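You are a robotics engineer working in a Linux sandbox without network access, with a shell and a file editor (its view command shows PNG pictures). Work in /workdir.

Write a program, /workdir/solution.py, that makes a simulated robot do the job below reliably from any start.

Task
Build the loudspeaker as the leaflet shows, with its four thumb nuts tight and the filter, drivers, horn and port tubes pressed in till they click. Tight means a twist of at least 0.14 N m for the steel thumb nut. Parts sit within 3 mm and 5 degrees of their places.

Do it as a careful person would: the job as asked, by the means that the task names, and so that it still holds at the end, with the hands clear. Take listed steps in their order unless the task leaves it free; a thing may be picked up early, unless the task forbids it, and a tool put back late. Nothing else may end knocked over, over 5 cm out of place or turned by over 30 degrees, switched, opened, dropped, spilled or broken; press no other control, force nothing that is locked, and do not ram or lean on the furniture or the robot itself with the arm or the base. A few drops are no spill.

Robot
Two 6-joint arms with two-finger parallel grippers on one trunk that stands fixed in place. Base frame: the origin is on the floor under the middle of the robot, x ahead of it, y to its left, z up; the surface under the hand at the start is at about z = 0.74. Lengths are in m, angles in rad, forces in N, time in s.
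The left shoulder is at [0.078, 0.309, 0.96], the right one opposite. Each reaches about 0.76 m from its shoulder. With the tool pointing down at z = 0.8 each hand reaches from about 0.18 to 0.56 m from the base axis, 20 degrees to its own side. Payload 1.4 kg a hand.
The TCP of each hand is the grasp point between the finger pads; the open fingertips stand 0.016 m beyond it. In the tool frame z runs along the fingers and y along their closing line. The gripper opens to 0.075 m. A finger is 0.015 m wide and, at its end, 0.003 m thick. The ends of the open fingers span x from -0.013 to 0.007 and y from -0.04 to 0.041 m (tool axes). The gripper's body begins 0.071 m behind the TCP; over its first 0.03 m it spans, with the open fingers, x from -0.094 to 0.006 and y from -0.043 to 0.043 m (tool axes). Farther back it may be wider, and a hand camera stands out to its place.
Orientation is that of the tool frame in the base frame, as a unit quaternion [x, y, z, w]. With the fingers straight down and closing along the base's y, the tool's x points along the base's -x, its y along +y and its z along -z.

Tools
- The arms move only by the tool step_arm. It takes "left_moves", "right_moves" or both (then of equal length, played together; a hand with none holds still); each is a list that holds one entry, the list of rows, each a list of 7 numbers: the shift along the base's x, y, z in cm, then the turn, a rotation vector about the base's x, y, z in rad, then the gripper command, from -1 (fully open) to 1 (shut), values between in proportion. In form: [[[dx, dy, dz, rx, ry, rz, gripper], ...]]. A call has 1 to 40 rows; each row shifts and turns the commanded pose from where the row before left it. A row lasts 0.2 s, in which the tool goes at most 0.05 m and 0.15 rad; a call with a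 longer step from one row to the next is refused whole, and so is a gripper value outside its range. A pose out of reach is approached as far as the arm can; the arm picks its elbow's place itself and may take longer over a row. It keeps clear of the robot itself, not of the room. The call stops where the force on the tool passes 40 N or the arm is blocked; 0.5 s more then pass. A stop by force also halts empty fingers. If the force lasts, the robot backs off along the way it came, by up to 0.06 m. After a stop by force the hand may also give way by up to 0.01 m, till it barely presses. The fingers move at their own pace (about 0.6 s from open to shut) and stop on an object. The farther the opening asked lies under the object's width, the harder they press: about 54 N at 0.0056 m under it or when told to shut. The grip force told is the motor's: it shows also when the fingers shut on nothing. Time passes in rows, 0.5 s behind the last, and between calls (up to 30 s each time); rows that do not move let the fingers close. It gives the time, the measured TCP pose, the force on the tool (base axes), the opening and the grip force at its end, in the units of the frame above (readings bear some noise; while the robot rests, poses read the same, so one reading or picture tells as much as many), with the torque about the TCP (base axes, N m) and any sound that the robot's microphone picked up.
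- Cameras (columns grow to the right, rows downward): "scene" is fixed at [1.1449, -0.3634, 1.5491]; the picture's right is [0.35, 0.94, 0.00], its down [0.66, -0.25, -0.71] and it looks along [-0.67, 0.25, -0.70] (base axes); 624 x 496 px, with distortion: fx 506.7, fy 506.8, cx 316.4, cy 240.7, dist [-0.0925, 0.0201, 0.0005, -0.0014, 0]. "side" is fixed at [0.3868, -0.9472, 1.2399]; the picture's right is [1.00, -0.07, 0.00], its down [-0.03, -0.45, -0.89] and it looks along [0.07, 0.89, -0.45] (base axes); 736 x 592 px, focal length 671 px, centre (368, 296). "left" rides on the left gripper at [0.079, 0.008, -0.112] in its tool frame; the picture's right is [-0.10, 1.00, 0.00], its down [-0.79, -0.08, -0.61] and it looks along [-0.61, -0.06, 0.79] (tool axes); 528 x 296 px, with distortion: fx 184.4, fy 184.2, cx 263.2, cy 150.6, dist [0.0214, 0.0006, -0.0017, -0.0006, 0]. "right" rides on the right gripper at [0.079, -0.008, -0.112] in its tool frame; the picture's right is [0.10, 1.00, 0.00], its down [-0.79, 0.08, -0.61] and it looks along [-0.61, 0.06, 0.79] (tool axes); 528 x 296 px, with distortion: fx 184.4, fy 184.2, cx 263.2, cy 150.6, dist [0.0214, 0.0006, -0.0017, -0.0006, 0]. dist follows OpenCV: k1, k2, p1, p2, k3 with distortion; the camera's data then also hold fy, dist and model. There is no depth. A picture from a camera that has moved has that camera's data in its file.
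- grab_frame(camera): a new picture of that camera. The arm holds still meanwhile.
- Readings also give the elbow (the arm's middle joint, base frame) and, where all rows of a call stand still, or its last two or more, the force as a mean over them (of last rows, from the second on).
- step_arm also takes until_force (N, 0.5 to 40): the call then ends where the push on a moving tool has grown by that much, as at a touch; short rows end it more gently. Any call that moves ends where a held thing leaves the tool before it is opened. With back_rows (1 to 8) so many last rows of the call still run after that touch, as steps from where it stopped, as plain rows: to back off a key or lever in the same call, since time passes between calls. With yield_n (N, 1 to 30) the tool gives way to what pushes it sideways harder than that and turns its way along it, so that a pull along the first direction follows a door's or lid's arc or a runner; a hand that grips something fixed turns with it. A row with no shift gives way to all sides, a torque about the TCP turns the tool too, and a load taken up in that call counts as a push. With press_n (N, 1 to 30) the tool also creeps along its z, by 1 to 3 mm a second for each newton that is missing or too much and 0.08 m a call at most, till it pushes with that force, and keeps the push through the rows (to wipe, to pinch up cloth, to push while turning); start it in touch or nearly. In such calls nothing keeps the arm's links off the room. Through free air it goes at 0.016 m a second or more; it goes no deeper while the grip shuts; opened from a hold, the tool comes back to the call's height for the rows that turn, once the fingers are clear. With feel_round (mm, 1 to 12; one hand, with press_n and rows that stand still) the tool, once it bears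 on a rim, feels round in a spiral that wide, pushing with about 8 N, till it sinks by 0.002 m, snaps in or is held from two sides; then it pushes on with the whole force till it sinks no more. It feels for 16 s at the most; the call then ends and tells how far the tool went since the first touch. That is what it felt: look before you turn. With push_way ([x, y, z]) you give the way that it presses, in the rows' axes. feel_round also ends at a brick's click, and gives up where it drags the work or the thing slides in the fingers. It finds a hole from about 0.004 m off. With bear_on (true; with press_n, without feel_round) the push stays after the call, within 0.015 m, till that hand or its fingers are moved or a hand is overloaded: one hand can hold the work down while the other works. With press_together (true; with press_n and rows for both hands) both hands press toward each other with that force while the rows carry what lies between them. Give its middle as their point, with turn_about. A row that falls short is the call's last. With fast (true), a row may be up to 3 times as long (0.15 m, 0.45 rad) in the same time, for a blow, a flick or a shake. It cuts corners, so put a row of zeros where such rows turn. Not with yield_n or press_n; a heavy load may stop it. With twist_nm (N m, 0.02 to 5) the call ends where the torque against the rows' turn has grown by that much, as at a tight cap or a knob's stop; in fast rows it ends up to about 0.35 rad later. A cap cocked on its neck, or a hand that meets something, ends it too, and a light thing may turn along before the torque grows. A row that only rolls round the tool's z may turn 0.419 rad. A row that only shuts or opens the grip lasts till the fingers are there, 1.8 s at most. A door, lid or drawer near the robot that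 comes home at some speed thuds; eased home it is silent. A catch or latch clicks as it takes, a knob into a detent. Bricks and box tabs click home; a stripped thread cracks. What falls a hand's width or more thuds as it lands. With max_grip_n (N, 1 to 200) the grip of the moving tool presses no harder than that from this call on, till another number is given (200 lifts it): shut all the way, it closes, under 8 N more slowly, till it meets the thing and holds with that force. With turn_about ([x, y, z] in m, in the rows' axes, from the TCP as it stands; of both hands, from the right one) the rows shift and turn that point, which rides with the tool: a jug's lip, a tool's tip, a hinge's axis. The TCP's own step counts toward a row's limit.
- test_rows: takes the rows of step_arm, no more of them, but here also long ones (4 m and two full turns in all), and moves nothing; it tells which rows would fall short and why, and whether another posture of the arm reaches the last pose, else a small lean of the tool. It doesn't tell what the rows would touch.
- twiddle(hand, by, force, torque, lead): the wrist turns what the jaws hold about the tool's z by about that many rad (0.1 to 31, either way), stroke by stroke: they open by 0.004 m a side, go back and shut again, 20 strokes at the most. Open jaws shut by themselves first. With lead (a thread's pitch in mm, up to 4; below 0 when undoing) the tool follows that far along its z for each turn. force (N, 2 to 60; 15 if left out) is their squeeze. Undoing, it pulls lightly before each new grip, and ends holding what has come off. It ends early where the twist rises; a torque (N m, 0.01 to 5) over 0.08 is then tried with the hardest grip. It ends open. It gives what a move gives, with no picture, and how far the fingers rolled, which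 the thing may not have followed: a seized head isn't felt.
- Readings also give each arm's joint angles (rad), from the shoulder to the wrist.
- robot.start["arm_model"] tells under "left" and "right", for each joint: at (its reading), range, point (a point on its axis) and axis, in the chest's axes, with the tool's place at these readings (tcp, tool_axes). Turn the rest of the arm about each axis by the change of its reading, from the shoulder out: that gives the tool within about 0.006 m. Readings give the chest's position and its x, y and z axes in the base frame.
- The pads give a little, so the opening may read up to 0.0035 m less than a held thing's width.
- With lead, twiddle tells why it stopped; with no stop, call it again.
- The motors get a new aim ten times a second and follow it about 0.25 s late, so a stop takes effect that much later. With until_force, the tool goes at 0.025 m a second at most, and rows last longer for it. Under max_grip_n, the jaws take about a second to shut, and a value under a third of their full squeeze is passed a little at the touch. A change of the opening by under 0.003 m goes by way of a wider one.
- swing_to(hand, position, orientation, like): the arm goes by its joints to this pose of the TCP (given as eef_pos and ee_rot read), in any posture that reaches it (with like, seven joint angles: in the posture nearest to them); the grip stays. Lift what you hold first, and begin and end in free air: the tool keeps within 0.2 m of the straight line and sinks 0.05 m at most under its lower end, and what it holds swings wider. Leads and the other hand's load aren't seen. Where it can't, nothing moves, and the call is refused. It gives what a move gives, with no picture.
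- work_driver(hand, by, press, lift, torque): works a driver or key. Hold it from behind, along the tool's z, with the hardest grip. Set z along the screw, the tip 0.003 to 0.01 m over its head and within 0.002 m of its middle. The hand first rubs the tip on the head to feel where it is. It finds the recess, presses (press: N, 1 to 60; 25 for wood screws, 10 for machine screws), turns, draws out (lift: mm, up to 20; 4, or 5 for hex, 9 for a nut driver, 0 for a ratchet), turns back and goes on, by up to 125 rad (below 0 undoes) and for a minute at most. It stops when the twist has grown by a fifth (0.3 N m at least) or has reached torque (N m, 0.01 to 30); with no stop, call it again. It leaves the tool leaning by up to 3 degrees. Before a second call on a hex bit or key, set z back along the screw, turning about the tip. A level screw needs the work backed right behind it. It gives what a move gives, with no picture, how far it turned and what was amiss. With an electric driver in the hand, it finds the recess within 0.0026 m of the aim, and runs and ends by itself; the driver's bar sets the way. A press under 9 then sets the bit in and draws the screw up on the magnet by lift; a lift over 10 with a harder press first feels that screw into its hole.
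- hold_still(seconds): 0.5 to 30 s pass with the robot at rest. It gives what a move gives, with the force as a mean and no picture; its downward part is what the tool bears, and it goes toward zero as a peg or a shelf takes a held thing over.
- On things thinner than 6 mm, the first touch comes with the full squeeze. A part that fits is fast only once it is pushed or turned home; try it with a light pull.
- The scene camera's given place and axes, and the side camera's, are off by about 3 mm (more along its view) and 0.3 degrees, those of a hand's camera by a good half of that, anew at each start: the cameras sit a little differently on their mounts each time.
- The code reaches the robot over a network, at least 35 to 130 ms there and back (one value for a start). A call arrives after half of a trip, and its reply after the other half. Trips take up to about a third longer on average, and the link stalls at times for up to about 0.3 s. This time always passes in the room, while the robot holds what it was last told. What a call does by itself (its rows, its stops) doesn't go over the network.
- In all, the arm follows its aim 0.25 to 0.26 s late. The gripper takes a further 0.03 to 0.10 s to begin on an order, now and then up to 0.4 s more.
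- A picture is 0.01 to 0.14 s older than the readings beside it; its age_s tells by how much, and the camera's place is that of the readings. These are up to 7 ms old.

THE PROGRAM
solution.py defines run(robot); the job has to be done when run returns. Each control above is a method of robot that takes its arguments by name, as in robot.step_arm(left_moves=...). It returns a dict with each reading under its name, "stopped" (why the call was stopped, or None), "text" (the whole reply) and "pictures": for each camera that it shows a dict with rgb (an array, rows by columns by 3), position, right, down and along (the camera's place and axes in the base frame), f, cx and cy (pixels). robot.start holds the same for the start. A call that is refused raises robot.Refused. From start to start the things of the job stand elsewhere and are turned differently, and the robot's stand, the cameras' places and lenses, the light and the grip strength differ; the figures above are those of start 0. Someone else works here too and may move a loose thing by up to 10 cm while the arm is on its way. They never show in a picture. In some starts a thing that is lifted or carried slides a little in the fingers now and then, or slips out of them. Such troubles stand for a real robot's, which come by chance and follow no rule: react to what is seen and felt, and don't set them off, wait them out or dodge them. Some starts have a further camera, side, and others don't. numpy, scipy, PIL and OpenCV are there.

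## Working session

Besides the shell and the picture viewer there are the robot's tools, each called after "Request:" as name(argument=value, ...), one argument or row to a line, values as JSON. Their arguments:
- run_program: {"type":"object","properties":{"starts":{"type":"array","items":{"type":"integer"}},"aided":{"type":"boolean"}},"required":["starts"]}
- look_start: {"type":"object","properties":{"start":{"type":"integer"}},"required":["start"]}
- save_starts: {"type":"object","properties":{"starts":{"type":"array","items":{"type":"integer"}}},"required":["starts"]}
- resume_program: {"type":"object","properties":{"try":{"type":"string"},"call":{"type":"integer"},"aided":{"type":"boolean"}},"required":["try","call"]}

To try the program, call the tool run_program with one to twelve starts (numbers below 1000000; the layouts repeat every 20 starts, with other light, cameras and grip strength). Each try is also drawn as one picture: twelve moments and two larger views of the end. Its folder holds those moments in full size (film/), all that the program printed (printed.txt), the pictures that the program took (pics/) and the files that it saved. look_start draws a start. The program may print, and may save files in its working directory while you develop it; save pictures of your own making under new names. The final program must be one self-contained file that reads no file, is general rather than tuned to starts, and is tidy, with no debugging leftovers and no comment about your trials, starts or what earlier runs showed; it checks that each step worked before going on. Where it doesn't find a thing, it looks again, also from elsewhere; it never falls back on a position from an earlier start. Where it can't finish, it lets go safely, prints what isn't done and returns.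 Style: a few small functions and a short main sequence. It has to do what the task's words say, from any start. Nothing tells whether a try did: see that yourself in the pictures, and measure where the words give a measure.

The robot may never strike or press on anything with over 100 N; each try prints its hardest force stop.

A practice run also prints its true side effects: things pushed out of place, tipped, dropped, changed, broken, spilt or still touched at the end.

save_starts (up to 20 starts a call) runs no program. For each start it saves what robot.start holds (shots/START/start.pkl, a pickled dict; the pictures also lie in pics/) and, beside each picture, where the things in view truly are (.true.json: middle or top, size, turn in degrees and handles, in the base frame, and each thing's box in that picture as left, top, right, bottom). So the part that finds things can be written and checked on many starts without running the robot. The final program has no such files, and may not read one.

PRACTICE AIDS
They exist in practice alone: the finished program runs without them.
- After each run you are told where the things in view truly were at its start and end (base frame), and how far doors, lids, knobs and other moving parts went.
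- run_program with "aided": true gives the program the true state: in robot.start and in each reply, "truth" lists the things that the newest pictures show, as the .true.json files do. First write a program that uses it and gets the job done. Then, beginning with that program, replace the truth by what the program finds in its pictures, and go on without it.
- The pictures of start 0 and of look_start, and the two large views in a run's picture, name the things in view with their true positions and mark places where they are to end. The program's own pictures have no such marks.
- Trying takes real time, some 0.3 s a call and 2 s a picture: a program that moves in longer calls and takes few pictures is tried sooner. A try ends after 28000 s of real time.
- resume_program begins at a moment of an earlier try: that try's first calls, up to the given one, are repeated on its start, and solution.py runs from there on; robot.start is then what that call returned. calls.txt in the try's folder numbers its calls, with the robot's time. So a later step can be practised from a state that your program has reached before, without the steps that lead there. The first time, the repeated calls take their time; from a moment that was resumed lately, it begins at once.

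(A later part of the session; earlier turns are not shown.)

Request:
run_program(
  starts=[30,35,39,24,38,31,23,33],
  aided=true,
)

```text
start 30: the program ran to its end; ended at 405 s after 269 calls; force stops 0; side effects: none; picture: runs/023_start30/film.png
truly, at the start (base frame, m): plywood speaker cabinet middle [0.562, -0.083, 0.787], turned -82.0 degrees; plywood brace middle [0.618, -0.405, 0.78], turned -91.0 degrees; felt pad middle [0.559, -0.367, 0.758], turned -91.0 degrees; plywood brace middle [0.665, -0.405, 0.78], turned -91.0 degrees; felt pad middle [0.483, -0.366, 0.758], turned -91.0 degrees; speaker baffle middle [0.383, -0.08, 0.768], turned -90.0 degrees; filter module middle [0.52, -0.468, 0.761], turned -91.0 degrees; steel thumb nut middle [0.415, -0.33, 0.754], turned -91.0 degrees; steel thumb nut middle [0.415, -0.378, 0.754], turned -91.0 degrees; steel thumb nut middle [0.414, -0.426, 0.754], turned -91.0 degrees; steel thumb nut middle [0.414, -0.474, 0.754], turned -91.0 degrees; cone driver middle [0.467, 0.191, 0.77], turned -87.0 degrees; cone driver middle [0.463, 0.281, 0.77], turned -87.0 degrees; cone driver middle [0.562, 0.196, 0.77], turned -87.0 degrees; cone driver middle [0.558, 0.286, 0.77], turned -87.0 degrees; treble horn middle [0.66, 0.245, 0.77], turned -87.0 degrees
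truly, at the end (base frame, m): plywood speaker cabinet middle [0.562, -0.084, 0.787], turned -82.0 degrees; plywood brace middle [0.558, -0.052, 0.784], turned 8.0 degrees; felt pad middle [0.594, -0.187, 0.762], turned -82.0 degrees; plywood brace middle [0.567, -0.115, 0.784], turned 8.0 degrees; felt pad middle [0.549, 0.02, 0.762], turned 97.0 degrees; speaker baffle middle [0.383, -0.08, 0.768], turned -90.0 degrees; filter module middle [0.562, -0.084, 0.765], turned -82.0 degrees; steel thumb nut middle [0.417, -0.33, 0.754], turned -90.0 degrees; steel thumb nut middle [0.417, -0.378, 0.754], turned -90.0 degrees; steel thumb nut middle [0.416, -0.426, 0.754], turned -90.0 degrees; steel thumb nut middle [0.416, -0.474, 0.754], turned -90.0 degrees; cone driver middle [0.467, 0.191, 0.77], turned -87.0 degrees; cone driver middle [0.463, 0.281, 0.77], turned -87.0 degrees; cone driver middle [0.562, 0.196, 0.77], turned -87.0 degrees; cone driver middle [0.558, 0.286, 0.77], turned -87.0 degrees; treble horn middle [0.66, 0.245, 0.77], turned -87.0 degrees
Trying again: the pad is not in the fingers.

start 35: the program ran to its end; ended at 480 s after 248 calls; force stops 0; side effects: none; picture: runs/023_start35/film.png
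truly, at the start (base frame, m): plywood speaker cabinet middle [0.556, -0.077, 0.787], turned -83.0 degrees; plywood brace middle [0.623, -0.405, 0.78], turned -90.0 degrees; felt pad middle [0.563, -0.368, 0.758], turned -90.0 degrees; plywood brace middle [0.67, -0.405, 0.78], turned -90.0 degrees; felt pad middle [0.487, -0.368, 0.758], turned -90.0 degrees; speaker baffle middle [0.383, -0.08, 0.768], turned -90.0 degrees; filter module middle [0.525, -0.469, 0.761], turned -90.0 degrees; steel thumb nut middle [0.419, -0.333, 0.754], turned -90.0 degrees; steel thumb nut middle [0.419, -0.381, 0.754], turned -90.0 degrees; steel thumb nut middle [0.419, -0.429, 0.754], turned -90.0 degrees; steel thumb nut middle [0.419, -0.477, 0.754], turned -90.0 degrees; cone driver middle [0.45, 0.205, 0.77], turned -90.0 degrees; cone driver middle [0.45, 0.295, 0.77], turned -90.0 degrees; cone driver middle [0.545, 0.205, 0.77], turned -90.0 degrees; cone driver middle [0.545, 0.295, 0.77], turned -90.0 degrees; treble horn middle [0.645, 0.25, 0.77], turned -90.0 degrees
truly, at the end (base frame, m): plywood speaker cabinet middle [0.556, -0.077, 0.787], turned -83.0 degrees; plywood brace middle [0.553, -0.045, 0.784], turned 7.0 degrees; felt pad middle [0.563, -0.368, 0.758], turned -90.0 degrees; plywood brace middle [0.64, -0.403, 0.763], turned -87.0 degrees; felt pad middle [0.487, -0.368, 0.758], turned -90.0 degrees; speaker baffle middle [0.383, -0.08, 0.768], turned -90.0 degrees; filter module middle [0.556, -0.077, 0.765], turned -84.0 degrees; steel thumb nut middle [0.419, -0.333, 0.754], turned -90.0 degrees; steel thumb nut middle [0.419, -0.382, 0.754], turned -90.0 degrees; steel thumb nut middle [0.42, -0.43, 0.754], turned -90.0 degrees; steel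 thumb nut middle [0.42, -0.478, 0.754], turned -90.0 degrees; cone driver middle [0.45, 0.205, 0.77], turned -90.0 degrees; cone driver middle [0.45, 0.295, 0.77], turned -90.0 degrees; cone driver middle [0.545, 0.205, 0.77], turned -90.0 degrees; cone driver middle [0.545, 0.295, 0.77], turned -90.0 degrees; treble horn middle [0.645, 0.25, 0.77], turned -90.0 degrees
Trying again: the brace is not in the fingers.
Trying again: the brace is not where it was.
Trying again: the brace is not where it was.
Trying again: the brace is not in the fingers.
Trying again: the brace is not in the fingers.
Trying again: neither arm can bring the brace to its place.
Trying again: the brace is not in the fingers.
Trying again: the brace is not where it was.
CRASH , in run
    try: dev.fit_part(b,*step)
         ~~~~~~~~~~~~^^^^^^^^^
  File "/workdir/tracing.py", line 25, in w
    r=fn(*a,**k)
  File "/workdir/src/h_steps.py", line 339, in fit_part
    raise Trouble(f'the {name} does not get into its place')
dev.Trouble: the brace does not get into its place

start 39: the program ran to its end; ended at 416 s after 266 calls; force stops 0; side effects: none; picture: runs/023_start39/film.png
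truly, at the start (base frame, m): plywood speaker cabinet middle [0.563, -0.069, 0.787], turned -95.0 degrees; plywood brace middle [0.623, -0.405, 0.78], turned -90.0 degrees; felt pad middle [0.563, -0.368, 0.758], turned -90.0 degrees; plywood brace middle [0.67, -0.405, 0.78], turned -90.0 degrees; felt pad middle [0.487, -0.368, 0.758], turned -90.0 degrees; speaker baffle middle [0.383, -0.08, 0.768], turned -90.0 degrees; filter module middle [0.525, -0.469, 0.761], turned -90.0 degrees; steel thumb nut middle [0.419, -0.333, 0.754], turned -90.0 degrees; steel thumb nut middle [0.419, -0.381, 0.754], turned -90.0 degrees; steel thumb nut middle [0.419, -0.429, 0.754], turned -90.0 degrees; steel thumb nut middle [0.419, -0.477, 0.754], turned -90.0 degrees; cone driver middle [0.45, 0.205, 0.77], turned -90.0 degrees; cone driver middle [0.45, 0.295, 0.77], turned -90.0 degrees; cone driver middle [0.545, 0.205, 0.77], turned -90.0 degrees; cone driver middle [0.545, 0.295, 0.77], turned -90.0 degrees; treble horn middle [0.645, 0.25, 0.77], turned -90.0 degrees
truly, at the end (base frame, m): plywood speaker cabinet middle [0.563, -0.069, 0.787], turned -95.0 degrees; plywood brace middle [0.566, -0.037, 0.784], turned -5.0 degrees; felt pad middle [0.547, -0.173, 0.762], turned 84.0 degrees; plywood brace middle [0.56, -0.101, 0.784], turned -5.0 degrees; felt pad middle [0.574, 0.036, 0.762], turned 85.0 degrees; speaker baffle middle [0.383, -0.08, 0.768], turned -90.0 degrees; filter module middle [0.563, -0.069, 0.765], turned -95.0 degrees; steel thumb nut middle [0.419, -0.333, 0.754], turned -90.0 degrees; steel thumb nut middle [0.419, -0.381, 0.754], turned -90.0 degrees; steel thumb nut middle [0.419, -0.429, 0.754], turned -90.0 degrees; steel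 thumb nut middle [0.419, -0.477, 0.754], turned -90.0 degrees; cone driver middle [0.45, 0.205, 0.77], turned -90.0 degrees; cone driver middle [0.45, 0.295, 0.77], turned -90.0 degrees; cone driver middle [0.545, 0.205, 0.77], turned -90.0 degrees; cone driver middle [0.545, 0.295, 0.77], turned -90.0 degrees; treble horn middle [0.645, 0.25, 0.77], turned -90.0 degrees
Trying again: the filter is not in the fingers.
Trying again: the pad is not in the fingers.

start 24: the program ran to its end; ended at 469 s after 299 calls; force stops 0; side effects: none; picture: runs/023_start24/film.png
truly, at the start (base frame, m): plywood speaker cabinet middle [0.559, -0.07, 0.787], turned -85.0 degrees; plywood brace middle [0.623, -0.405, 0.78], turned -90.0 degrees; felt pad middle [0.563, -0.368, 0.758], turned -90.0 degrees; plywood brace middle [0.67, -0.405, 0.78], turned -90.0 degrees; felt pad middle [0.487, -0.368, 0.758], turned -90.0 degrees; speaker baffle middle [0.384, -0.089, 0.768], turned -89.0 degrees; filter module middle [0.525, -0.469, 0.761], turned -90.0 degrees; steel thumb nut middle [0.419, -0.333, 0.754], turned -90.0 degrees; steel thumb nut middle [0.419, -0.381, 0.754], turned -90.0 degrees; steel thumb nut middle [0.419, -0.429, 0.754], turned -90.0 degrees; steel thumb nut middle [0.419, -0.477, 0.754], turned -90.0 degrees; cone driver middle [0.45, 0.205, 0.77], turned -90.0 degrees; cone driver middle [0.45, 0.295, 0.77], turned -90.0 degrees; cone driver middle [0.545, 0.205, 0.77], turned -90.0 degrees; cone driver middle [0.545, 0.295, 0.77], turned -90.0 degrees; treble horn middle [0.645, 0.25, 0.77], turned -90.0 degrees
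truly, at the end (base frame, m): plywood speaker cabinet middle [0.559, -0.07, 0.787], turned -85.0 degrees; plywood brace middle [0.557, -0.038, 0.784], turned 5.0 degrees; felt pad middle [0.568, -0.178, 0.762], turned -86.0 degrees; plywood brace middle [0.561, -0.102, 0.784], turned 5.0 degrees; felt pad middle [0.551, 0.035, 0.762], turned 95.0 degrees; speaker baffle middle [0.384, -0.089, 0.768], turned -89.0 degrees; filter module middle [0.559, -0.07, 0.765], turned -85.0 degrees; steel thumb nut middle [0.421, -0.333, 0.754], turned -90.0 degrees; steel thumb nut middle [0.421, -0.381, 0.754], turned -91.0 degrees; steel thumb nut middle [0.42, -0.429, 0.754], turned -91.0 degrees; steel thumb nut middle [0.419, -0.477, 0.754], turned -91.0 degrees; cone driver middle [0.45, 0.205, 0.77], turned -90.0 degrees; cone driver middle [0.45, 0.295, 0.77], turned -90.0 degrees; cone driver middle [0.545, 0.205, 0.77], turned -90.0 degrees; cone driver middle [0.545, 0.295, 0.77], turned -90.0 degrees; treble horn middle [0.645, 0.25, 0.77], turned -90.0 degrees
Trying again: the brace is not in the fingers.
Trying again: the pad is not in the fingers.

start 38: the program ran to its end; ended at 422 s after 270 calls; force stops 0; side effects: none; picture: runs/023_start38/film.png
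truly, at the start (base frame, m): plywood speaker cabinet middle [0.559, -0.083, 0.787], turned -97.0 degrees; plywood brace middle [0.623, -0.405, 0.78], turned -90.0 degrees; felt pad middle [0.563, -0.368, 0.758], turned -90.0 degrees; plywood brace middle [0.67, -0.405, 0.78], turned -90.0 degrees; felt pad middle [0.487, -0.368, 0.758], turned -90.0 degrees; speaker baffle middle [0.383, -0.08, 0.768], turned -90.0 degrees; filter module middle [0.525, -0.469, 0.761], turned -90.0 degrees; steel thumb nut middle [0.419, -0.333, 0.754], turned -90.0 degrees; steel thumb nut middle [0.419, -0.381, 0.754], turned -90.0 degrees; steel thumb nut middle [0.419, -0.429, 0.754], turned -90.0 degrees; steel thumb nut middle [0.419, -0.477, 0.754], turned -90.0 degrees; cone driver middle [0.45, 0.205, 0.77], turned -90.0 degrees; cone driver middle [0.45, 0.295, 0.77], turned -90.0 degrees; cone driver middle [0.545, 0.205, 0.77], turned -90.0 degrees; cone driver middle [0.545, 0.295, 0.77], turned -90.0 degrees; treble horn middle [0.645, 0.25, 0.77], turned -90.0 degrees
truly, at the end (base frame, m): plywood speaker cabinet middle [0.559, -0.083, 0.787], turned -97.0 degrees; plywood brace middle [0.562, -0.051, 0.784], turned -7.0 degrees; felt pad middle [0.544, -0.193, 0.762], turned 82.0 degrees; plywood brace middle [0.555, -0.115, 0.784], turned -7.0 degrees; felt pad middle [0.576, 0.026, 0.762], turned 85.0 degrees; speaker baffle middle [0.383, -0.08, 0.768], turned -90.0 degrees; filter module middle [0.559, -0.083, 0.765], turned -97.0 degrees; steel thumb nut middle [0.419, -0.333, 0.754], turned -89.0 degrees; steel thumb nut middle [0.419, -0.381, 0.754], turned -89.0 degrees; steel thumb nut middle [0.42, -0.429, 0.754], turned -90.0 degrees; steel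 thumb nut middle [0.42, -0.476, 0.754], turned -89.0 degrees; cone driver middle [0.45, 0.205, 0.77], turned -90.0 degrees; cone driver middle [0.45, 0.295, 0.77], turned -90.0 degrees; cone driver middle [0.545, 0.205, 0.77], turned -90.0 degrees; cone driver middle [0.545, 0.295, 0.77], turned -90.0 degrees; treble horn middle [0.645, 0.25, 0.77], turned -90.0 degrees
Trying again: the pad is not in the fingers.
Trying again: the pad is not in the fingers.

start 31: the program ran to its end; ended at 435 s after 290 calls; force stops 0; side effects: none; picture: runs/023_start31/film.png
truly, at the start (base frame, m): plywood speaker cabinet middle [0.554, -0.075, 0.787], turned -95.0 degrees; plywood brace middle [0.623, -0.405, 0.78], turned -90.0 degrees; felt pad middle [0.563, -0.368, 0.758], turned -90.0 degrees; plywood brace middle [0.67, -0.405, 0.78], turned -90.0 degrees; felt pad middle [0.487, -0.368, 0.758], turned -90.0 degrees; speaker baffle middle [0.38, -0.078, 0.768], turned -89.0 degrees; filter module middle [0.525, -0.469, 0.761], turned -90.0 degrees; steel thumb nut middle [0.419, -0.333, 0.754], turned -90.0 degrees; steel thumb nut middle [0.419, -0.381, 0.754], turned -90.0 degrees; steel thumb nut middle [0.419, -0.429, 0.754], turned -90.0 degrees; steel thumb nut middle [0.419, -0.477, 0.754], turned -90.0 degrees; cone driver middle [0.45, 0.205, 0.77], turned -90.0 degrees; cone driver middle [0.45, 0.295, 0.77], turned -90.0 degrees; cone driver middle [0.545, 0.205, 0.77], turned -90.0 degrees; cone driver middle [0.545, 0.295, 0.77], turned -90.0 degrees; treble horn middle [0.645, 0.25, 0.77], turned -90.0 degrees
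truly, at the end (base frame, m): plywood speaker cabinet middle [0.555, -0.076, 0.787], turned -96.0 degrees; plywood brace middle [0.558, -0.044, 0.784], turned -6.0 degrees; felt pad middle [0.538, -0.18, 0.762], turned 84.0 degrees; plywood brace middle [0.552, -0.108, 0.784], turned -6.0 degrees; felt pad middle [0.563, 0.036, 0.762], turned 85.0 degrees; speaker baffle middle [0.38, -0.078, 0.768], turned -89.0 degrees; filter module middle [0.555, -0.076, 0.765], turned -96.0 degrees; steel thumb nut middle [0.419, -0.333, 0.754], turned -90.0 degrees; steel thumb nut middle [0.419, -0.381, 0.754], turned -90.0 degrees; steel thumb nut middle [0.419, -0.429, 0.754], turned -90.0 degrees; steel thumb nut middle [0.419, -0.477, 0.754], turned -90.0 degrees; cone driver middle [0.45, 0.205, 0.77], turned -90.0 degrees; cone driver middle [0.45, 0.295, 0.77], turned -90.0 degrees; cone driver middle [0.545, 0.205, 0.77], turned -90.0 degrees; cone driver middle [0.545, 0.295, 0.77], turned -90.0 degrees; treble horn middle [0.645, 0.25, 0.77], turned -90.0 degrees
Trying again: the pad is not in the fingers.

start 23: the program ran to its end; ended at 344 s after 211 calls; force stops 0; side effects: none; picture: runs/023_start23/film.png
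truly, at the start (base frame, m): plywood speaker cabinet middle [0.544, -0.077, 0.787], turned -93.0 degrees; plywood brace middle [0.623, -0.405, 0.78], turned -90.0 degrees; felt pad middle [0.563, -0.368, 0.758], turned -90.0 degrees; plywood brace middle [0.67, -0.405, 0.78], turned -90.0 degrees; felt pad middle [0.487, -0.368, 0.758], turned -90.0 degrees; speaker baffle middle [0.383, -0.08, 0.768], turned -90.0 degrees; filter module middle [0.525, -0.469, 0.761], turned -90.0 degrees; steel thumb nut middle [0.419, -0.333, 0.754], turned -90.0 degrees; steel thumb nut middle [0.419, -0.381, 0.754], turned -90.0 degrees; steel thumb nut middle [0.419, -0.429, 0.754], turned -90.0 degrees; steel thumb nut middle [0.419, -0.477, 0.754], turned -90.0 degrees; cone driver middle [0.447, 0.199, 0.77], turned -89.0 degrees; cone driver middle [0.446, 0.289, 0.77], turned -89.0 degrees; cone driver middle [0.542, 0.2, 0.77], turned -89.0 degrees; cone driver middle [0.541, 0.29, 0.77], turned -89.0 degrees; treble horn middle [0.642, 0.246, 0.77], turned -89.0 degrees
truly, at the end (base frame, m): plywood speaker cabinet middle [0.544, -0.078, 0.787], turned -93.0 degrees; plywood brace middle [0.546, -0.046, 0.784], turned -3.0 degrees; felt pad middle [0.531, -0.183, 0.762], turned 86.0 degrees; plywood brace middle [0.543, -0.11, 0.784], turned -3.0 degrees; felt pad middle [0.561, 0.026, 0.762], turned 85.0 degrees; speaker baffle middle [0.383, -0.08, 0.768], turned -90.0 degrees; filter module middle [0.544, -0.078, 0.765], turned -94.0 degrees; steel thumb nut middle [0.418, -0.331, 0.754], turned -87.0 degrees; steel thumb nut middle [0.421, -0.379, 0.754], turned -87.0 degrees; steel thumb nut middle [0.424, -0.427, 0.754], turned -87.0 degrees; steel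 thumb nut middle [0.426, -0.474, 0.754], turned -87.0 degrees; cone driver middle [0.447, 0.199, 0.77], turned -89.0 degrees; cone driver middle [0.446, 0.289, 0.77], turned -89.0 degrees; cone driver middle [0.542, 0.2, 0.77], turned -89.0 degrees; cone driver middle [0.541, 0.29, 0.77], turned -89.0 degrees; treble horn middle [0.642, 0.246, 0.77], turned -89.0 degrees
Trying again: the pad is not in the fingers.
Trying again: the pad is not in the fingers.

start 33: the program ran to its end; ended at 450 s after 296 calls; force stops 0; side effects: none; picture: runs/023_start33/film.png
truly, at the start (base frame, m): plywood speaker cabinet middle [0.536, -0.074, 0.787], turned -92.0 degrees; plywood brace middle [0.623, -0.405, 0.78], turned -90.0 degrees; felt pad middle [0.563, -0.368, 0.758], turned -90.0 degrees; plywood brace middle [0.67, -0.405, 0.78], turned -90.0 degrees; felt pad middle [0.487, -0.368, 0.758], turned -90.0 degrees; speaker baffle middle [0.383, -0.08, 0.768], turned -90.0 degrees; filter module middle [0.525, -0.469, 0.761], turned -90.0 degrees; steel thumb nut middle [0.419, -0.333, 0.754], turned -90.0 degrees; steel thumb nut middle [0.419, -0.381, 0.754], turned -90.0 degrees; steel thumb nut middle [0.419, -0.429, 0.754], turned -90.0 degrees; steel thumb nut middle [0.419, -0.477, 0.754], turned -90.0 degrees; cone driver middle [0.45, 0.205, 0.77], turned -90.0 degrees; cone driver middle [0.45, 0.295, 0.77], turned -90.0 degrees; cone driver middle [0.545, 0.205, 0.77], turned -90.0 degrees; cone driver middle [0.545, 0.295, 0.77], turned -90.0 degrees; treble horn middle [0.645, 0.25, 0.77], turned -90.0 degrees
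truly, at the end (base frame, m): plywood speaker cabinet middle [0.536, -0.074, 0.787], turned -92.0 degrees; plywood brace middle [0.537, -0.042, 0.784], turned -2.0 degrees; felt pad middle [0.526, -0.177, 0.762], turned 87.0 degrees; plywood brace middle [0.534, -0.106, 0.784], turned -2.0 degrees; felt pad middle [0.539, 0.033, 0.762], turned 88.0 degrees; speaker baffle middle [0.383, -0.08, 0.768], turned -90.0 degrees; filter module middle [0.536, -0.074, 0.765], turned -92.0 degrees; steel thumb nut middle [0.42, -0.333, 0.754], turned -90.0 degrees; steel thumb nut middle [0.42, -0.381, 0.754], turned -90.0 degrees; steel thumb nut middle [0.42, -0.429, 0.754], turned -90.0 degrees; steel thumb nut middle [0.42, -0.477, 0.754], turned -90.0 degrees; cone driver middle [0.45, 0.205, 0.77], turned -90.0 degrees; cone driver middle [0.45, 0.295, 0.77], turned -90.0 degrees; cone driver middle [0.545, 0.205, 0.77], turned -90.0 degrees; cone driver middle [0.545, 0.295, 0.77], turned -90.0 degrees; treble horn middle [0.645, 0.25, 0.77], turned -90.0 degrees
Trying again: the pad is not in the fingers.
```

```bash
cd /workdir; for s in 30 39 24 38 31 23 33; do echo "--- $s"; grep "EXP\|TROUBLE" runs/023_start$s/log.txt | cut -c1-330 | sed 's/\.0\]/]/g; s/\.0 / /g' | head -26; done
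```

```text
--- 30
EXP left tilt 0 drop -0
EXP v0 1 held [0.7 0 1] T[0.7 -0.1 1 1 0] open1.8 [-0.2 0.1 0.6] T[0.7 -0.1 0 1 0] up [-0.6 1.2 32.8] T[-0.2 0.1 0 1 0]
EXP  down [0.4 -0.3 1.8] T[-0.2 0.1 0 1 0] shut [0.4 0.2 2] T[0.7 -0.1 0 1 0] w48.8 F[-1.7 0.1 1] Mz0.01
EXP v1 1 held [0.5 -0.5 0.9] T[-0.5 -1.9 0 0 1] open1.8 [1.6 -0.5 1.1] T[-0.7 -2.9 0 0 0] up4 [-1.3 0.3 2.8] T[-0.7 -2.9 0 1 0] up14 [0.6 0.7 12.1] T[-0.7 -2.9 0 1 0] up [-0.9 0.4 31] T[-0.7 -2.9 0 1 0]
EXP  down [1.1 -1.3 1.7] T[-0.7 -2.9 0 0 0] shut [0.8 -1.4 1.9] T[0.3 -3 0 0 0] w48.8 F[-2 2.5 0.5] Mz-0.01
EXP v2 1 held [0.5 -0.9 1.7] T[1.5 -2.2 1 1 1] open5 [-0.1 -1 0.5] T[1.5 -2.2 0 1 0] up4 [0 -0.5 4.7] T[1.5 -2.2 0 1 0] up14 [0.1 -0.8 13.7] T[1.5 -2.2 0 1 0] up [-0.9 -0.2 31.5] T[1.5 -2.2 0 1 0]
EXP  down [0.2 -1 1.1] T[1.5 -2.2 0 1 0] shut [0.2 -1.2 -0.1] T[0.5 -2.1 0 0 0] w48.7 F[-3.7 0.8 0.9] Mz-0.02
EXP v0 1 held [0.5 -0.6 1.4] T[-0.7 -2.9 1 0 1] open1.8 [0.7 -0.2 -0] T[-0.7 -2.9 0 0 0] up [-1 0.7 35.3] T[-0.7 -2.9 0 0 0]
EXP  down [0.8 -0.8 2.6] T[-0.7 -2.9 0 0 0] shut [0.4 -0.9 2.1] T[-1.6 -2.8 0 0 0] w48.7 F[-3.9 1.7 0.6] Mz-0.03
EXP v1 1 held [-0.3 0.1 2.4] T[-1.5 -1.8 2 0 0] open1.8 [0.4 -0.4 2.5] T[-1.5 -1.8 0 0 0] up4 [-0.3 -0.2 3.6] T[-1.5 -1.8 0 0 0] up14 [1.2 -0.3 14.1] T[-1.5 -1.8 0 0 0] up [0.4 0.7 33.2] T[-1.5 -1.8 0 0 0]
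EXP  down [0.7 -1.4 4.7] T[-1.5 -1.8 0 0 0] shut [0.1 -1.7 3.8] T[-1.5 -1.8 0 -1 0] w48.2 F[-0.5 1.6 0.8] Mz-0.01
EXP right tilt 4 drop -0
EXP v0 1 held [0.7 0 6.1] T[0.1 -1.1 5 0 4] open1.8 [3.2 -0 3.7] T[4.3 0.4 0 -1 0] up [-0.3 1.4 34.8] T[2.2 -0.3 0 0 0]
EXP  down [0.8 0 9.2] T[2.2 -0.3 0 0 0] shut [1.9 0.7 10.8] T[17.4 -0.5 0 0 0] w0 F[-3.5 -0.2 1] Mz-0.03
#262 t=392 TROUBLE dev.Trouble: the pad is not in the fingers < check_grip < cycles < set_in < move_part < fit_part
--- 39
#36 t=60 TROUBLE dev.Trouble: the filter is not in the fingers < check_grip < follow < travel < line_up < set_in < move_part < fit_part
EXP left tilt 4 drop 9
EXP v0 1 held [1.2 -0.1 11.5] T[-0.2 -0.6 11 0 4] open1.8 [2.1 -0.5 10.1] T[1.8 -0.4 0 0 0] up [0.5 -0.9 44.4] T[1.8 -0.4 0 0 0]
EXP right tilt 0 drop -0
EXP v0 1 held [-0.1 -1 0.3] T[-1.7 -0.6 0 0 0] open1.8 [0 -0.7 -0.6] T[-1.7 -0.6 0 0 0] up [-0.7 -1 35] T[-2.6 -1.6 0 -1 0]
EXP  down [-1.4 -1.8 0.5] T[-2.6 -1.6 0 -1 0] shut [-1.1 -1.6 0.2] T[-1.6 -1.6 0 -1 0] w48.8 F[3.8 1.2 2.1] Mz-0.01
EXP v1 1 held [0.5 -0.5 2.8] T[-0.8 0.5 2 -1 1] open1.8 [-0.2 -1.3 1.6] T[-0.8 0.5 0 -1 0] up4 [-1.3 -1.3 2.7] T[-0.8 0.5 0 -1 0] up14 [-3.1 -2.4 13.4] T[-1.8 0.4 0 0 0] up [-3 -2.4 32.4] T[-1.8 0.4 0 0 0]
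EXP  down [-0.1 -0.2 3.1] T[-1.8 0.4 0 0 0] shut [-0.4 -0.4 2.7] T[-0.8 0.5 0 -1 0] w48.9 F[-3.8 -0.4 0.6] Mz0.01
EXP v2 1 held [1.1 0.7 1.3] T[0.1 1.6 1 0 0] open5 [0.8 -0.2 -0.4] T[0.1 1.6 0 0 0] up4 [-0 -0.7 2.5] T[0.1 1.6 0 0 0] up14 [-1 -1.7 11.6] T[0.1 1.6 0 0 0] up [-0.8 -1.1 31.7] T[0.1 1.6 0 0 0]
EXP  down [1.8 1.4 1.8] T[0.1 1.6 0 0 0] shut [1.9 1.6 1.9] T[1.1 1.7 0 0 0] w48.9 F[-2.4 -1.1 0.5] Mz-0.04
EXP v0 1 held [-1 -0.1 0.4] T[-1.8 0.4 0 -1 1] open1.8 [-1.4 0 -0] T[-1.8 0.4 0 -1 0] up [0.2 -0.6 34.9] T[-1.8 0.4 0 -1 0]
EXP  down [1.5 0.3 7.5] T[-1.8 0.4 0 -1 0] shut [-0.2 0 7] T[-0.7 -0.5 0 -1 0] w0.3 F[2.9 -0.1 3.7] Mz0.01
#259 t=406 TROUBLE dev.Trouble: the pad is not in the fingers < check_grip < cycles < set_in < move_part < fit_part
--- 24
#99 t=153 TROUBLE dev.Trouble: the brace is not in the fingers < check_grip < follow < lift < move_part < fit_part
EXP left tilt 0 drop -0
EXP v0 1 held [0.5 -0.5 0.1] T[1.3 0.3 0 0 1] open1.8 [0.6 -0.7 -0.1] T[1.3 0.3 0 0 0] up [0.4 -0.5 35.6] T[0.3 0.4 0 0 0]
EXP  down [2.7 -1.5 10.1] T[0.3 0.4 0 0 0] shut [2.2 -2.6 10.2] T[3.2 -0.9 0 0 0] w0.1 F[-0.1 -0.2 3.6] Mz-0.06
#185 t=298 TROUBLE dev.Trouble: the pad is not in the fingers < check_grip < cycles < set_in < move_part < fit_part
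EXP right tilt 4 drop -0
EXP v0 1 held [0.3 -0.3 1.5] T[-0.3 -0.4 0 0 4] open1.8 [4.8 -0.2 2.9] T[2.7 -0.6 0 0 0] up [-3.2 -0 36.9] T[1.7 -0.6 0 0 0]
EXP  down [0.5 -0.4 1.5] T[1.7 -0.6 0 0 0] shut [1.6 -0.5 1.3] T[0.7 -0.5 0 0 0] w49.3 F[-3.6 -1.1 1] Mz-0.01
EXP v1 1 held [-0.8 -0.2 1.9] T[-2.3 -0.2 0 0 0] open1.8 [5 0.4 3.5] T[3.7 -0.7 0 -2 0] up4 [1 -0.1 4.5] T[0.7 -0.5 0 -1 0] up14 [-1 -0.1 13.3] T[-1.4 -1.3 0 -1 0] up [-1.7 -0.7 29.6] T[-1.4 -1.3 0 -1 0]
EXP  down [0.3 -1.4 2] T[-1.4 -1.3 0 -1 0] shut [-0.4 -0.8 1.2] T[-2.4 -1.2 0 -1 0] w49.2 F[0.6 0.5 0.6] Mz0.01
EXP v2 1 held [0.6 -0.1 3.6] T[-0.4 -1.4 2 0 0] open4 [5.1 0.3 4.9] T[0.6 -1.5 0 0 0] up4 [2.2 0.7 9.3] T[0.6 -1.5 0 0 0] up14 [0.9 0.7 16] T[0.6 -1.5 0 0 0] up [-0.2 -0.1 35.6] T[0.6 -1.5 0 0 0]
EXP  down [1.4 -0.5 5.2] T[0.6 -1.5 0 0 0] shut [1.6 -0.4 4.9] T[0.6 -1.5 0 0 0] w49 F[-0.5 0.1 0.8] Mz0.01
EXP v0 1 held [0.9 -0.5 3.5] T[-0.4 -1.4 1 -1 0] open1.8 [0.7 -0.6 1.2] T[-0.4 -1.4 0 -1 0] up [-0.9 0 36.2] T[-0.4 -1.4 0 -1 0]
EXP  down [0.3 -0.6 3.5] T[-0.4 -1.4 0 -1 0] shut [-0.4 -0.6 1.3] T[-1.4 -1.3 0 -1 0] w48.8 F[-3.8 -0.1 0.7] Mz0.01
EXP v1 1 held [-0.1 0.2 2.6] T[-1.3 -0.3 1 -1 0] open1.8 [1.9 -0.1 2.9] T[1.7 -0.6 0 -2 0] up4 [-0 -0.7 6.6] T[0.6 -1.5 0 -1 0] up14 [-0.5 -0.1 16.2] T[-0.4 -1.4 0 -1 0] up [-0.5 -0 35.3] T[-0.4 -1.4 0 -1 0]
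EXP  down [-0.3 -0.6 1.3] T[-0.4 -1.4 0 -1 0] shut [-0.3 0.4 1.3] T[-1.4 -1.3 0 -1 0] w48.8 F[-1.1 -0.3 0.8] Mz0.02
--- 38
EXP right tilt 0 drop 3
EXP v0 1 held [-0.2 -0.5 1.3] T[-0 0.8 1 1 0] open1.8 [-0.5 -0.1 0.7] T[-1 0.7 0 1 0] up [-1.3 -0.5 34] T[-1 0.7 0 1 0]
EXP  down [0.6 -0.1 4.1] T[-0.1 1.8 0 1 0] shut [0.4 0.4 4.2] T[-0.1 1.8 0 1 0] w48.5 F[-4 -1.4 0.2] Mz0.00
EXP v1 1 held [1.1 0.9 0.4] T[-0.3 2.8 0 1 0] open1.8 [0.7 0.5 0.5] T[-0.3 2.8 0 1 0] up4 [-0.2 -0.4 1.2] T[-0.3 2.8 0 1 0] up14 [0.8 0.4 13] T[-0.3 2.8 0 1 0] up [-0.6 -0.1 32.6] T[-0.3 2.8 0 1 0]
EXP  down [1.8 2.1 8] T[-0.3 2.8 0 1 0] shut [2.2 3.2 8.9] T[3.6 4.3 0 2 0] w0 F[2 0.7 1.8] Mz-0.01
#169 t=277 TROUBLE dev.Trouble: the pad is not in the fingers < check_grip < cycles < set_in < move_part < fit_part
EXP right tilt 0 drop -0
EXP v0 1 held [0.8 -0.2 0.6] T[2.1 -1.5 1 0 1] open1.8 [0.3 -0.1 -0.7] T[2.1 -1.5 0 0 0] up [-1.2 -0.2 33.3] T[0.1 -1.8 0 0 0]
EXP  down [-0.6 -0.9 1.9] T[0.1 -1.8 0 0 0] shut [-0 -1.2 1.7] T[0.1 -1.8 0 0 0] w48.8 F[-0.9 -0.2 1.6] Mz0.00
EXP v1 1 held [0.5 -0.5 0.1] T[1 -0.7 0 0 0] open1.8 [0.8 -0.6 -1.8] T[1 -0.7 0 0 0] up4 [-0.2 -1.1 2.4] T[1 -0.7 0 0 0] up14 [1.1 -1.5 13.5] T[1 -0.7 0 0 0] up [0.8 -1.3 33.1] T[1 -0.7 0 0 0]
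EXP  down [2.1 0 1.4] T[1 -0.7 0 0 0] shut [1.5 0.2 1.2] T[2 -0.6 0 0 0] w48.5 F[-3.2 0 0.2] Mz-0.01
EXP v2 1 held [-0.7 0 0.1] T[0 -0.8 0 0 1] open5 [0.4 0.1 -0.6] T[0 -0.8 0 0 0] up4 [-0.2 0.3 2.4] T[0 -0.8 0 0 0] up14 [0.2 0.3 13.1] T[0 -0.8 0 0 0] up [0.5 0.7 32.1] T[0 -0.8 0 0 0]
EXP  down [0.3 -0.6 3.2] T[0 -0.8 0 0 0] shut [-0.5 -0.7 2.3] T[0 -0.8 0 0 0] w49 F[-2.5 0.3 -0.1] Mz0.02
EXP v0 1 held [-0.7 -0.7 1.3] T[0.1 -1.8 0 1 1] open1.8 [0.6 0.2 1.2] T[0.1 -1.8 0 1 0] up [-0.8 -1 35] T[-0.9 -1.9 0 0 0]
EXP  down [-0.4 2.2 3.5] T[-0.9 -1.9 0 0 0] shut [-0.9 2.4 3.6] T[-0.9 -1.9 0 0 0] w48.8 F[0.8 -0.2 2.4] Mz0.04
EXP v1 1 held [-0.3 0.3 0.1] T[0.5 -4.8 0 -1 0] open1.8 [-0.9 -0 -0.8] T[0.5 -4.8 0 -1 0] up4 [-1.4 0 2.4] T[0.5 -4.8 0 -1 0] up14 [-1.4 -0.6 12.1] T[0.5 -4.8 0 -1 0] up [-1.8 -0.4 32.8] T[0.5 -4.8 0 -1 0]
EXP  down [0.3 0.3 1.5] T[0.5 -4.8 0 -1 0] shut [0.2 0.8 0.8] T[0.5 -4.8 0 -1 0] w0 F[-5.8 -1.4 1.2] Mz0.02
#263 t=411 TROUBLE dev.Trouble: the pad is not in the fingers < check_grip < cycles < set_in < move_part < fit_part
--- 31
EXP right tilt 0 drop -0
EXP v0 1 held [-0.2 -0.4 0.1] T[0.8 -0.5 0 0 0] open1.8 [-0.9 -0.8 -3.2] T[0.8 -0.5 0 0 0] up [2.1 -0.3 36] T[0.8 -0.5 0 0 0]
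EXP  down [0.1 -1 0.7] T[0.8 -0.5 0 0 0] shut [0.1 -0.3 0.5] T[1.8 -0.4 0 0 0] w49.4 F[4.1 1 1.2] Mz0.06
EXP v1 1 held [-0.2 0.3 0.4] T[-0.4 1.4 0 1 1] open1.8 [1 0.5 0.5] T[-0.4 2.4 0 1 0] up4 [1 1 5.9] T[-0.4 2.4 0 1 0] up14 [-1.4 0.5 12.9] T[-0.4 2.4 0 1 0] up [-0.7 0.2 34.1] T[-0.4 2.4 0 1 0]
EXP  down [0.5 -0.8 -0.1] T[-0.4 2.4 0 1 0] shut [-0.3 -0.4 -0.5] T[-0.4 2.4 0 1 0] w48.9 F[0.9 0.7 1.6] Mz-0.02
EXP v2 1 held [-0.4 -0.4 0.9] T[-0.4 2.4 0 0 1] open1.8 [1.1 0.1 0.3] T[-0.4 2.4 0 0 0] up4 [-0.2 -0.7 3.8] T[-0.4 2.4 0 0 0] up14 [-0.9 -1.1 10] T[-0.4 2.4 0 0 0] up [-0.1 -0.7 31.6] T[-0.4 2.4 0 0 0]
EXP  down [0.1 -0.8 -0.2] T[-0.4 2.4 0 0 0] shut [-0.4 -0.4 -0.3] T[0.5 2.5 0 0 0] w49.1 F[-3.1 -1.8 1.2] Mz0.00
EXP v0 1 held [-0.5 0 0.8] T[-0.6 4.4 1 1 1] open1.8 [0.4 0.2 -0.6] T[-2.5 4.3 0 2 0] up [0.8 0.3 35.9] T[-2.5 4.3 0 2 0]
EXP  down [0.2 -0.5 1] T[-2.5 4.3 0 2 0] shut [0.8 -0.4 0.7] T[-1.6 4.4 0 2 0] w48.7 F[1.1 -0.1 0.9] Mz-0.01
EXP v1 1 held [-0.9 0.3 1.8] T[-3.8 6.2 2 2 0] open1.8 [0.8 1.2 3.8] T[-2.8 6.3 0 2 0] up4 [0.1 -0.7 6.7] T[-2.8 6.3 0 2 0] up14 [0.1 -0.8 15.5] T[-2.8 6.3 0 2 0] up [-0.6 -1.1 35] T[-2.8 6.3 0 2 0]
EXP  down [0.4 1.7 -0.5] T[-2.8 6.3 0 2 0] shut [-0.5 1.7 -0.2] T[-2.8 6.3 0 3 0] w49.4 F[4.4 0.4 0.5] Mz-0.04
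EXP right tilt 0 drop 0
EXP v0 1 held [0.7 -0.1 0] T[1 0.5 0 0 1] open1.8 [0.3 0.3 -0.1] T[1 0.5 0 0 0] up [-0.5 0.1 35.8] T[0 0.4 0 0 0]
EXP  down [2.5 0.3 9.4] T[0 0.4 0 0 0] shut [1.3 1.5 9.8] T[1 0.5 0 0 0] w0 F[0.7 0 2.7] Mz-0.04
#283 t=424 TROUBLE dev.Trouble: the pad is not in the fingers < check_grip < cycles < set_in < move_part < fit_part
--- 23
EXP left tilt 0 drop -0
EXP v0 1 held [0.6 -0.2 5.2] T[1.5 -1.8 5 0 1] open1.8 [1.1 0.4 1.3] T[1.5 -1.8 0 0 0] up [-1.5 0.8 36.2] T[0.5 -1.8 0 0 0]
EXP  down [1.8 -2.3 8.2] T[1.6 -2.8 0 0 0] shut [2.3 -2.6 8.5] T[3.6 -3.7 0 0 0] w48.8 F[-1.2 0.8 0.9] Mz-0.01
EXP v1 1 held [1.2 -0.2 1] T[1.5 -1.8 0 0 1] open1.8 [1.3 0.5 0.6] T[1.5 -1.8 0 0 0] up4 [0.3 -0.3 4.7] T[1.5 -1.8 0 0 0] up14 [0.1 -0.5 14.7] T[1.5 -1.8 0 0 0] up [-0.4 -0.5 33.1] T[1.5 -1.8 0 0 0]
EXP  down [2.2 0.6 3.5] T[1.5 -1.8 0 0 0] shut [0.1 -0.6 2.3] T[11.6 -2.3 0 -2 0] w0 F[-3.8 1.1 1.3] Mz-0.02
#174 t=282 TROUBLE dev.Trouble: the pad is not in the fingers < check_grip < cycles < set_in < move_part < fit_part
EXP right tilt 0 drop -0
EXP v0 1 held [0.5 0.1 -0.3] T[-0.4 -1.2 0 -1 0] open1.8 [-0.8 -0.1 -2.9] T[-0.4 -1.2 0 -1 0] up [0 -1.3 35.4] T[-2.4 -1.3 0 -1 0]
EXP  down [1 0.3 10] T[-2.4 -1.3 0 -1 0] shut [1.8 0.9 9.8] T[-0.4 -1.2 0 -1 0] w0 F[-2.4 -1.7 3.7] Mz0.00
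#204 t=334 TROUBLE dev.Trouble: the pad is not in the fingers < check_grip < cycles < set_in < move_part < fit_part
--- 33
EXP left tilt 0 drop 0
EXP v0 1 held [0.5 -0.3 0.1] T[0.3 0.1 0 0 0] open1.8 [-0 0 -0.8] T[0.3 0.1 0 0 0] up [-0.8 0.1 33] T[0.3 0.1 0 0 0]
EXP  down [-0.1 -0.6 0.3] T[0.3 0.1 0 0 0] shut [0.2 -1.5 0.2] T[0.3 0.1 0 0 0] w48.9 F[3.2 -1.5 1.2] Mz-0.02
EXP v1 1 held [-1.2 0.5 0.4] T[-1.7 1 0 1 0] open1.8 [0.8 -0.2 1.2] T[-0.7 1 0 0 0] up4 [-0.8 0.3 4.2] T[-0.7 1 0 0 0] up14 [-1.4 0.8 12.9] T[-0.7 1 0 0 0] up [-0.7 0.6 32.3] T[-0.7 1 0 0 0]
EXP  down [-2.3 -0 -0.1] T[-0.7 1 0 0 0] shut [-1.1 0.7 -0.1] T[-0.7 1 0 0 0] w48.7 F[-2.9 2.1 0.5] Mz0.04
EXP v2 1 held [0.5 -0.5 0.3] T[0.3 0.1 0 0 0] open1.8 [0.6 -0.4 -0.6] T[0.3 0.1 0 0 0] up4 [-0 -0.5 5.1] T[0.3 1.1 0 0 0] up14 [-0.3 0.3 14] T[0.3 1.1 0 0 0] up [-1.1 0.5 32.9] T[0.3 1.1 0 0 0]
EXP  down [0 -1.4 0.1] T[0.3 1.1 0 0 0] shut [0.1 -1.7 0.4] T[0.3 0.1 0 0 0] w49 F[0.3 -0.1 -0.1] Mz-0.02
EXP v0 0 held [-2.5 0.7 0.6] T[-1.8 3 0 1 1] open1.8 [-1.1 0.2 -0.2] T[-1.8 3 0 0 0] up [0.2 -0.1 37.4] T[-0.8 3 0 0 0]
EXP  down [-2.9 -0.3 1] T[-1.8 3 0 0 0] shut [-4.1 0.1 -1.4] T[-2.8 3 0 0 0] w48.8 F[-1.9 0.9 0.5] Mz0.00
EXP v1 1 held [0.2 -0.3 0.6] T[0.2 2.1 0 1 1] open1.8 [-0 0.7 -0.1] T[0.2 2.1 0 1 0] up4 [0.1 0.6 5.9] T[-0.8 2 0 1 0] up14 [-0.4 0.7 14] T[-0.8 2 0 1 0] up [-1.2 1.9 32.1] T[-0.8 2 0 1 0]
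EXP  down [1 0.2 4.7] T[-0.8 2 0 1 0] shut [0.7 -0.2 3.1] T[1.2 2.1 0 0 0] w48.6 F[3 -0.7 1.2] Mz0.02
EXP right tilt 0 drop 0
EXP v0 1 held [-0.7 0.6 -0.1] T[-1.3 0.9 0 0 0] open1.8 [-0.3 0.6 -0.2] T[-1.3 0.9 0 0 0] up [0.1 -0.3 35.7] T[-1.3 0.9 0 0 0]
EXP  down [-0.2 0.6 -0.4] T[-1.3 0.9 0 0 0] shut [-0.7 0.5 -0.4] T[-1.3 0.9 0 0 0] w49 F[3.4 0.1 0.8] Mz0.01
EXP v1 1 held [-0.1 -0.8 0.4] T[-0.3 -0.1 1 -1 0] open1.8 [0.3 -1 -0.7] T[-0.3 -0.1 0 -1 0] up4 [0.1 -1.2 4.4] T[-0.3 -0.1 0 -1 0] up14 [-0.5 -2.2 13.9] T[-0.3 -0.1 0 -1 0] up [-1.4 -1.4 33.1] T[-0.3 -0.1 0 -1 0]
EXP  down [1.2 0.6 1.7] T[-0.3 -0.1 0 -1 0] shut [0.9 -1.3 0.4] T[0.7 -0 0 0 0] w48.8 F[1.2 -0.3 1.4] Mz-0.03
EXP v2 1 held [1.1 0.6 0.8] T[0.6 2 0 0 1] open5 [1.2 -0 0.7] T[0.6 2 0 0 0] up4 [-0.7 -0.6 2.9] T[0.6 2 0 0 0] up14 [-1.2 -0.8 11.8] T[0.6 2 0 0 0] up [-1.1 -0.3 31.6] T[0.6 2 0 0 0]
EXP  down [0.6 0.5 0.4] T[0.6 2 0 0 0] shut [1 0.4 -0.2] T[0.6 2 0 0 0] w49.1 F[0.9 0.1 1.1] Mz-0.04
EXP v0 1 held [0.5 1 2] T[-0.4 2.9 2 0 1] open1.8 [0.5 1.3 2] T[-0.4 2.9 0 0 0] up [-1.2 0.5 36.2] T[-2.4 2.9 0 -1 0]
EXP  down [1 0.2 9.8] T[-2.4 2.9 0 -1 0] shut [-0.3 1.2 9.6] T[-1.4 2.9 0 -1 0] w0 F[1.3 0.7 3.2] Mz-0.03
#289 t=439 TROUBLE dev.Trouble: the pad is not in the fingers < check_grip < cycles < set_in < move_part < fit_part
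```

```bash
cd /workdir && awk '/== checkpoint 2 /,0' runs/023_start35/log.txt | cut -c1-150 | head -60
```

```text
== checkpoint 2 at call 92 t=143.1
#92 t=143 TAKE brace right worth 0.36 lean 27 drop 0 [672.2 -401.7 747.9]
  #94 look r 0.80/378  [0.3 0.3 0.8 0.1 -0.1 0.0] bra 0.78/152
  #96 look r 0.78/367  [-0.1 0.0 0.3 0.0 -0.0 0.0] bra 0.73/155
  #97 taken [1.0 0.3 0.2] w8.2 F[-2.8 0.0 0.6] Mz0.10 tilt 11
  #98 t=156.3 step_arm {} stopped=stopped in row 10 (right hand): the held thing left the tool; the commanded pose is now the measured one | stopped i
PRINT Trying again: the brace is not in the fingers.
#98 t=156 TROUBLE dev.Trouble: the brace is not in the fingers < check_grip < follow < lift < move_part < fit_part
  #98 let go at [-312.4 -98.4 41.5] T[-301.8 -43.6 8.0 86.0 90.0] w0.0 F[-0.3 -0.4 0.1] Mz0.01
  #102 look r 0.80/870  [-0.4 -1.0 -0.7 0.1 0.1 -0.2] 
  #104 look r 0.73/236  [-0.1 -0.3 -0.6 -0.1 0.2 -0.2] 
  guess 0.61 [556.4 43.9 751.8]
  #106 look r 0.80/646  [-0.3 -0.2 -0.0 0.0 0.1 -0.1] 
  guess 0.61 [556.4 43.8 751.8]
  #108 look r 0.80/603  [-0.1 -0.3 0.0 0.1 0.1 -0.2] 
  guess 0.60 [556.4 43.8 751.8]
  #110 look r 0.80/958  [0.4 0.2 -0.9 0.1 0.1 -0.0] 
  guess 0.67 [540.5 15.9 751.8]
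#110 t=181 FOUND brace [540.5 15.9 751.8] was [695.7 -404.2 793.4] true [553.0 -45.0 752.0 0.0]
#110 t=181 TAKE brace right worth 0.86 lean 34 drop 0 [540.5 15.9 751.8]
  #112 look r 0.72/781  [-0.4 -0.1 -0.1 -0.0 0.0 -0.0] bra 0.27/112
  #114 look r 0.72/792  [-0.5 0.6 0.1 0.0 0.0 0.1] bra 0.25/112
  #116 look r 0.72/797  [0.1 -0.4 0.3 0.0 0.0 -0.1] bra 0.27/120
PRINT Trying again: the brace is not where it was.
#117 t=192 TROUBLE dev.Trouble: the brace is not where it was < sight < grasp < move_part < fit_part
  #120 look l 0.76/1226  [-0.4 -0.1 -0.4 -0.1 -0.1 -0.1] rig 0.41/38
  #122 look l 0.75/791  [-0.5 -0.7 -0.0 0.1 -0.1 -0.1] rig 0.42/24
  guess 0.35 [556.3 -98.1 773.7]
  #124 look l 0.77/701  [0.1 -1.2 -0.1 0.1 0.0 -0.1] 
  guess 0.62 [767.9 -96.2 740.0]
  #126 look l 0.76/1452  [0.0 0.3 0.2 -0.0 0.0 0.1] 
  guess 0.62 [769.1 -97.5 740.0]
  #128 look l 0.77/1138  [-0.1 0.6 -0.2 -0.0 0.0 -0.1] 
  guess 0.62 [768.3 -96.9 740.0]
  #130 look l 0.77/742  [0.3 -0.8 0.6 0.1 -0.0 -0.0] 
  guess 0.58 [766.3 -124.1 740.0]
  STRAY right tray [15.8 -11.0 -1.6]
  #132 look l 0.77/1121  [-0.4 0.3 0.2 0.0 0.0 0.1] 
  guess 0.66 [617.1 -325.1 747.6]
#132 t=233 FOUND brace [617.1 -325.1 747.6] was [540.1 15.0 751.9] true [640.0 -403.0 760.0 90.0]
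#132 t=233 TAKE brace right worth 0.91 lean 27 drop 0 [617.1 -325.1 747.6]
  STRAY right tray [-10.2 6.7 2.5]
  #135 look r 0.63/542  [-0.4 -0.5 -0.1 0.1 0.1 -0.1] bra 0.21/139
  #137 look r 0.64/551  [0.3 -0.5 1.8 0.0 -0.3 -0.0] bra 0.23/140
  #139 look r 0.64/558  [-0.5 0.1 -0.3 0.0 0.2 0.0] bra 0.27/135
PRINT Trying again: the brace is not where it was.
#140 t=248 TROUBLE dev.Trouble: the brace is not where it was < sight < grasp < move_part < fit_part
  #142 look r 0.80/1034  [0.2 0.3 0.2 0.0 -0.1 0.1] 
  #144 look r 0.79/410  [0.1 -0.4 -0.3 -0.0 0.1 -0.0] 
  guess 0.63 [541.2 -495.6 747.6]
  #146 look r 0.83/588  [0.0 0.1 0.3 0.1 0.0 0.1] 
  guess 0.61 [555.8 -505.9 740.0]
  #148 look r 0.79/640  [-0.0 -0.3 -0.8 0.0 0.1 0.1] 
  guess 0.55 [575.7 24.5 751.9]
  #150 look r 0.82/1101  [0.1 -0.4 -0.3 -0.0 -0.0 0.1] 
  guess 0.61 [509.5 -110.5 751.8]
  #152 look r 0.82/971  [0.3 0.5 -0.9 0.1 0.1 -0.0] 
  guess 0.82 [508.9 -110.2 751.8]
#152 t=272 FOUND brace [508.9 -110.2 751.8] was [613.9 -327.0 747.2] true [553.0 -45.0 752.0 0.0]
#152 t=272 TAKE brace right worth 0.84 lean 27 drop 0 [508.9 -110.2 751.8]
```

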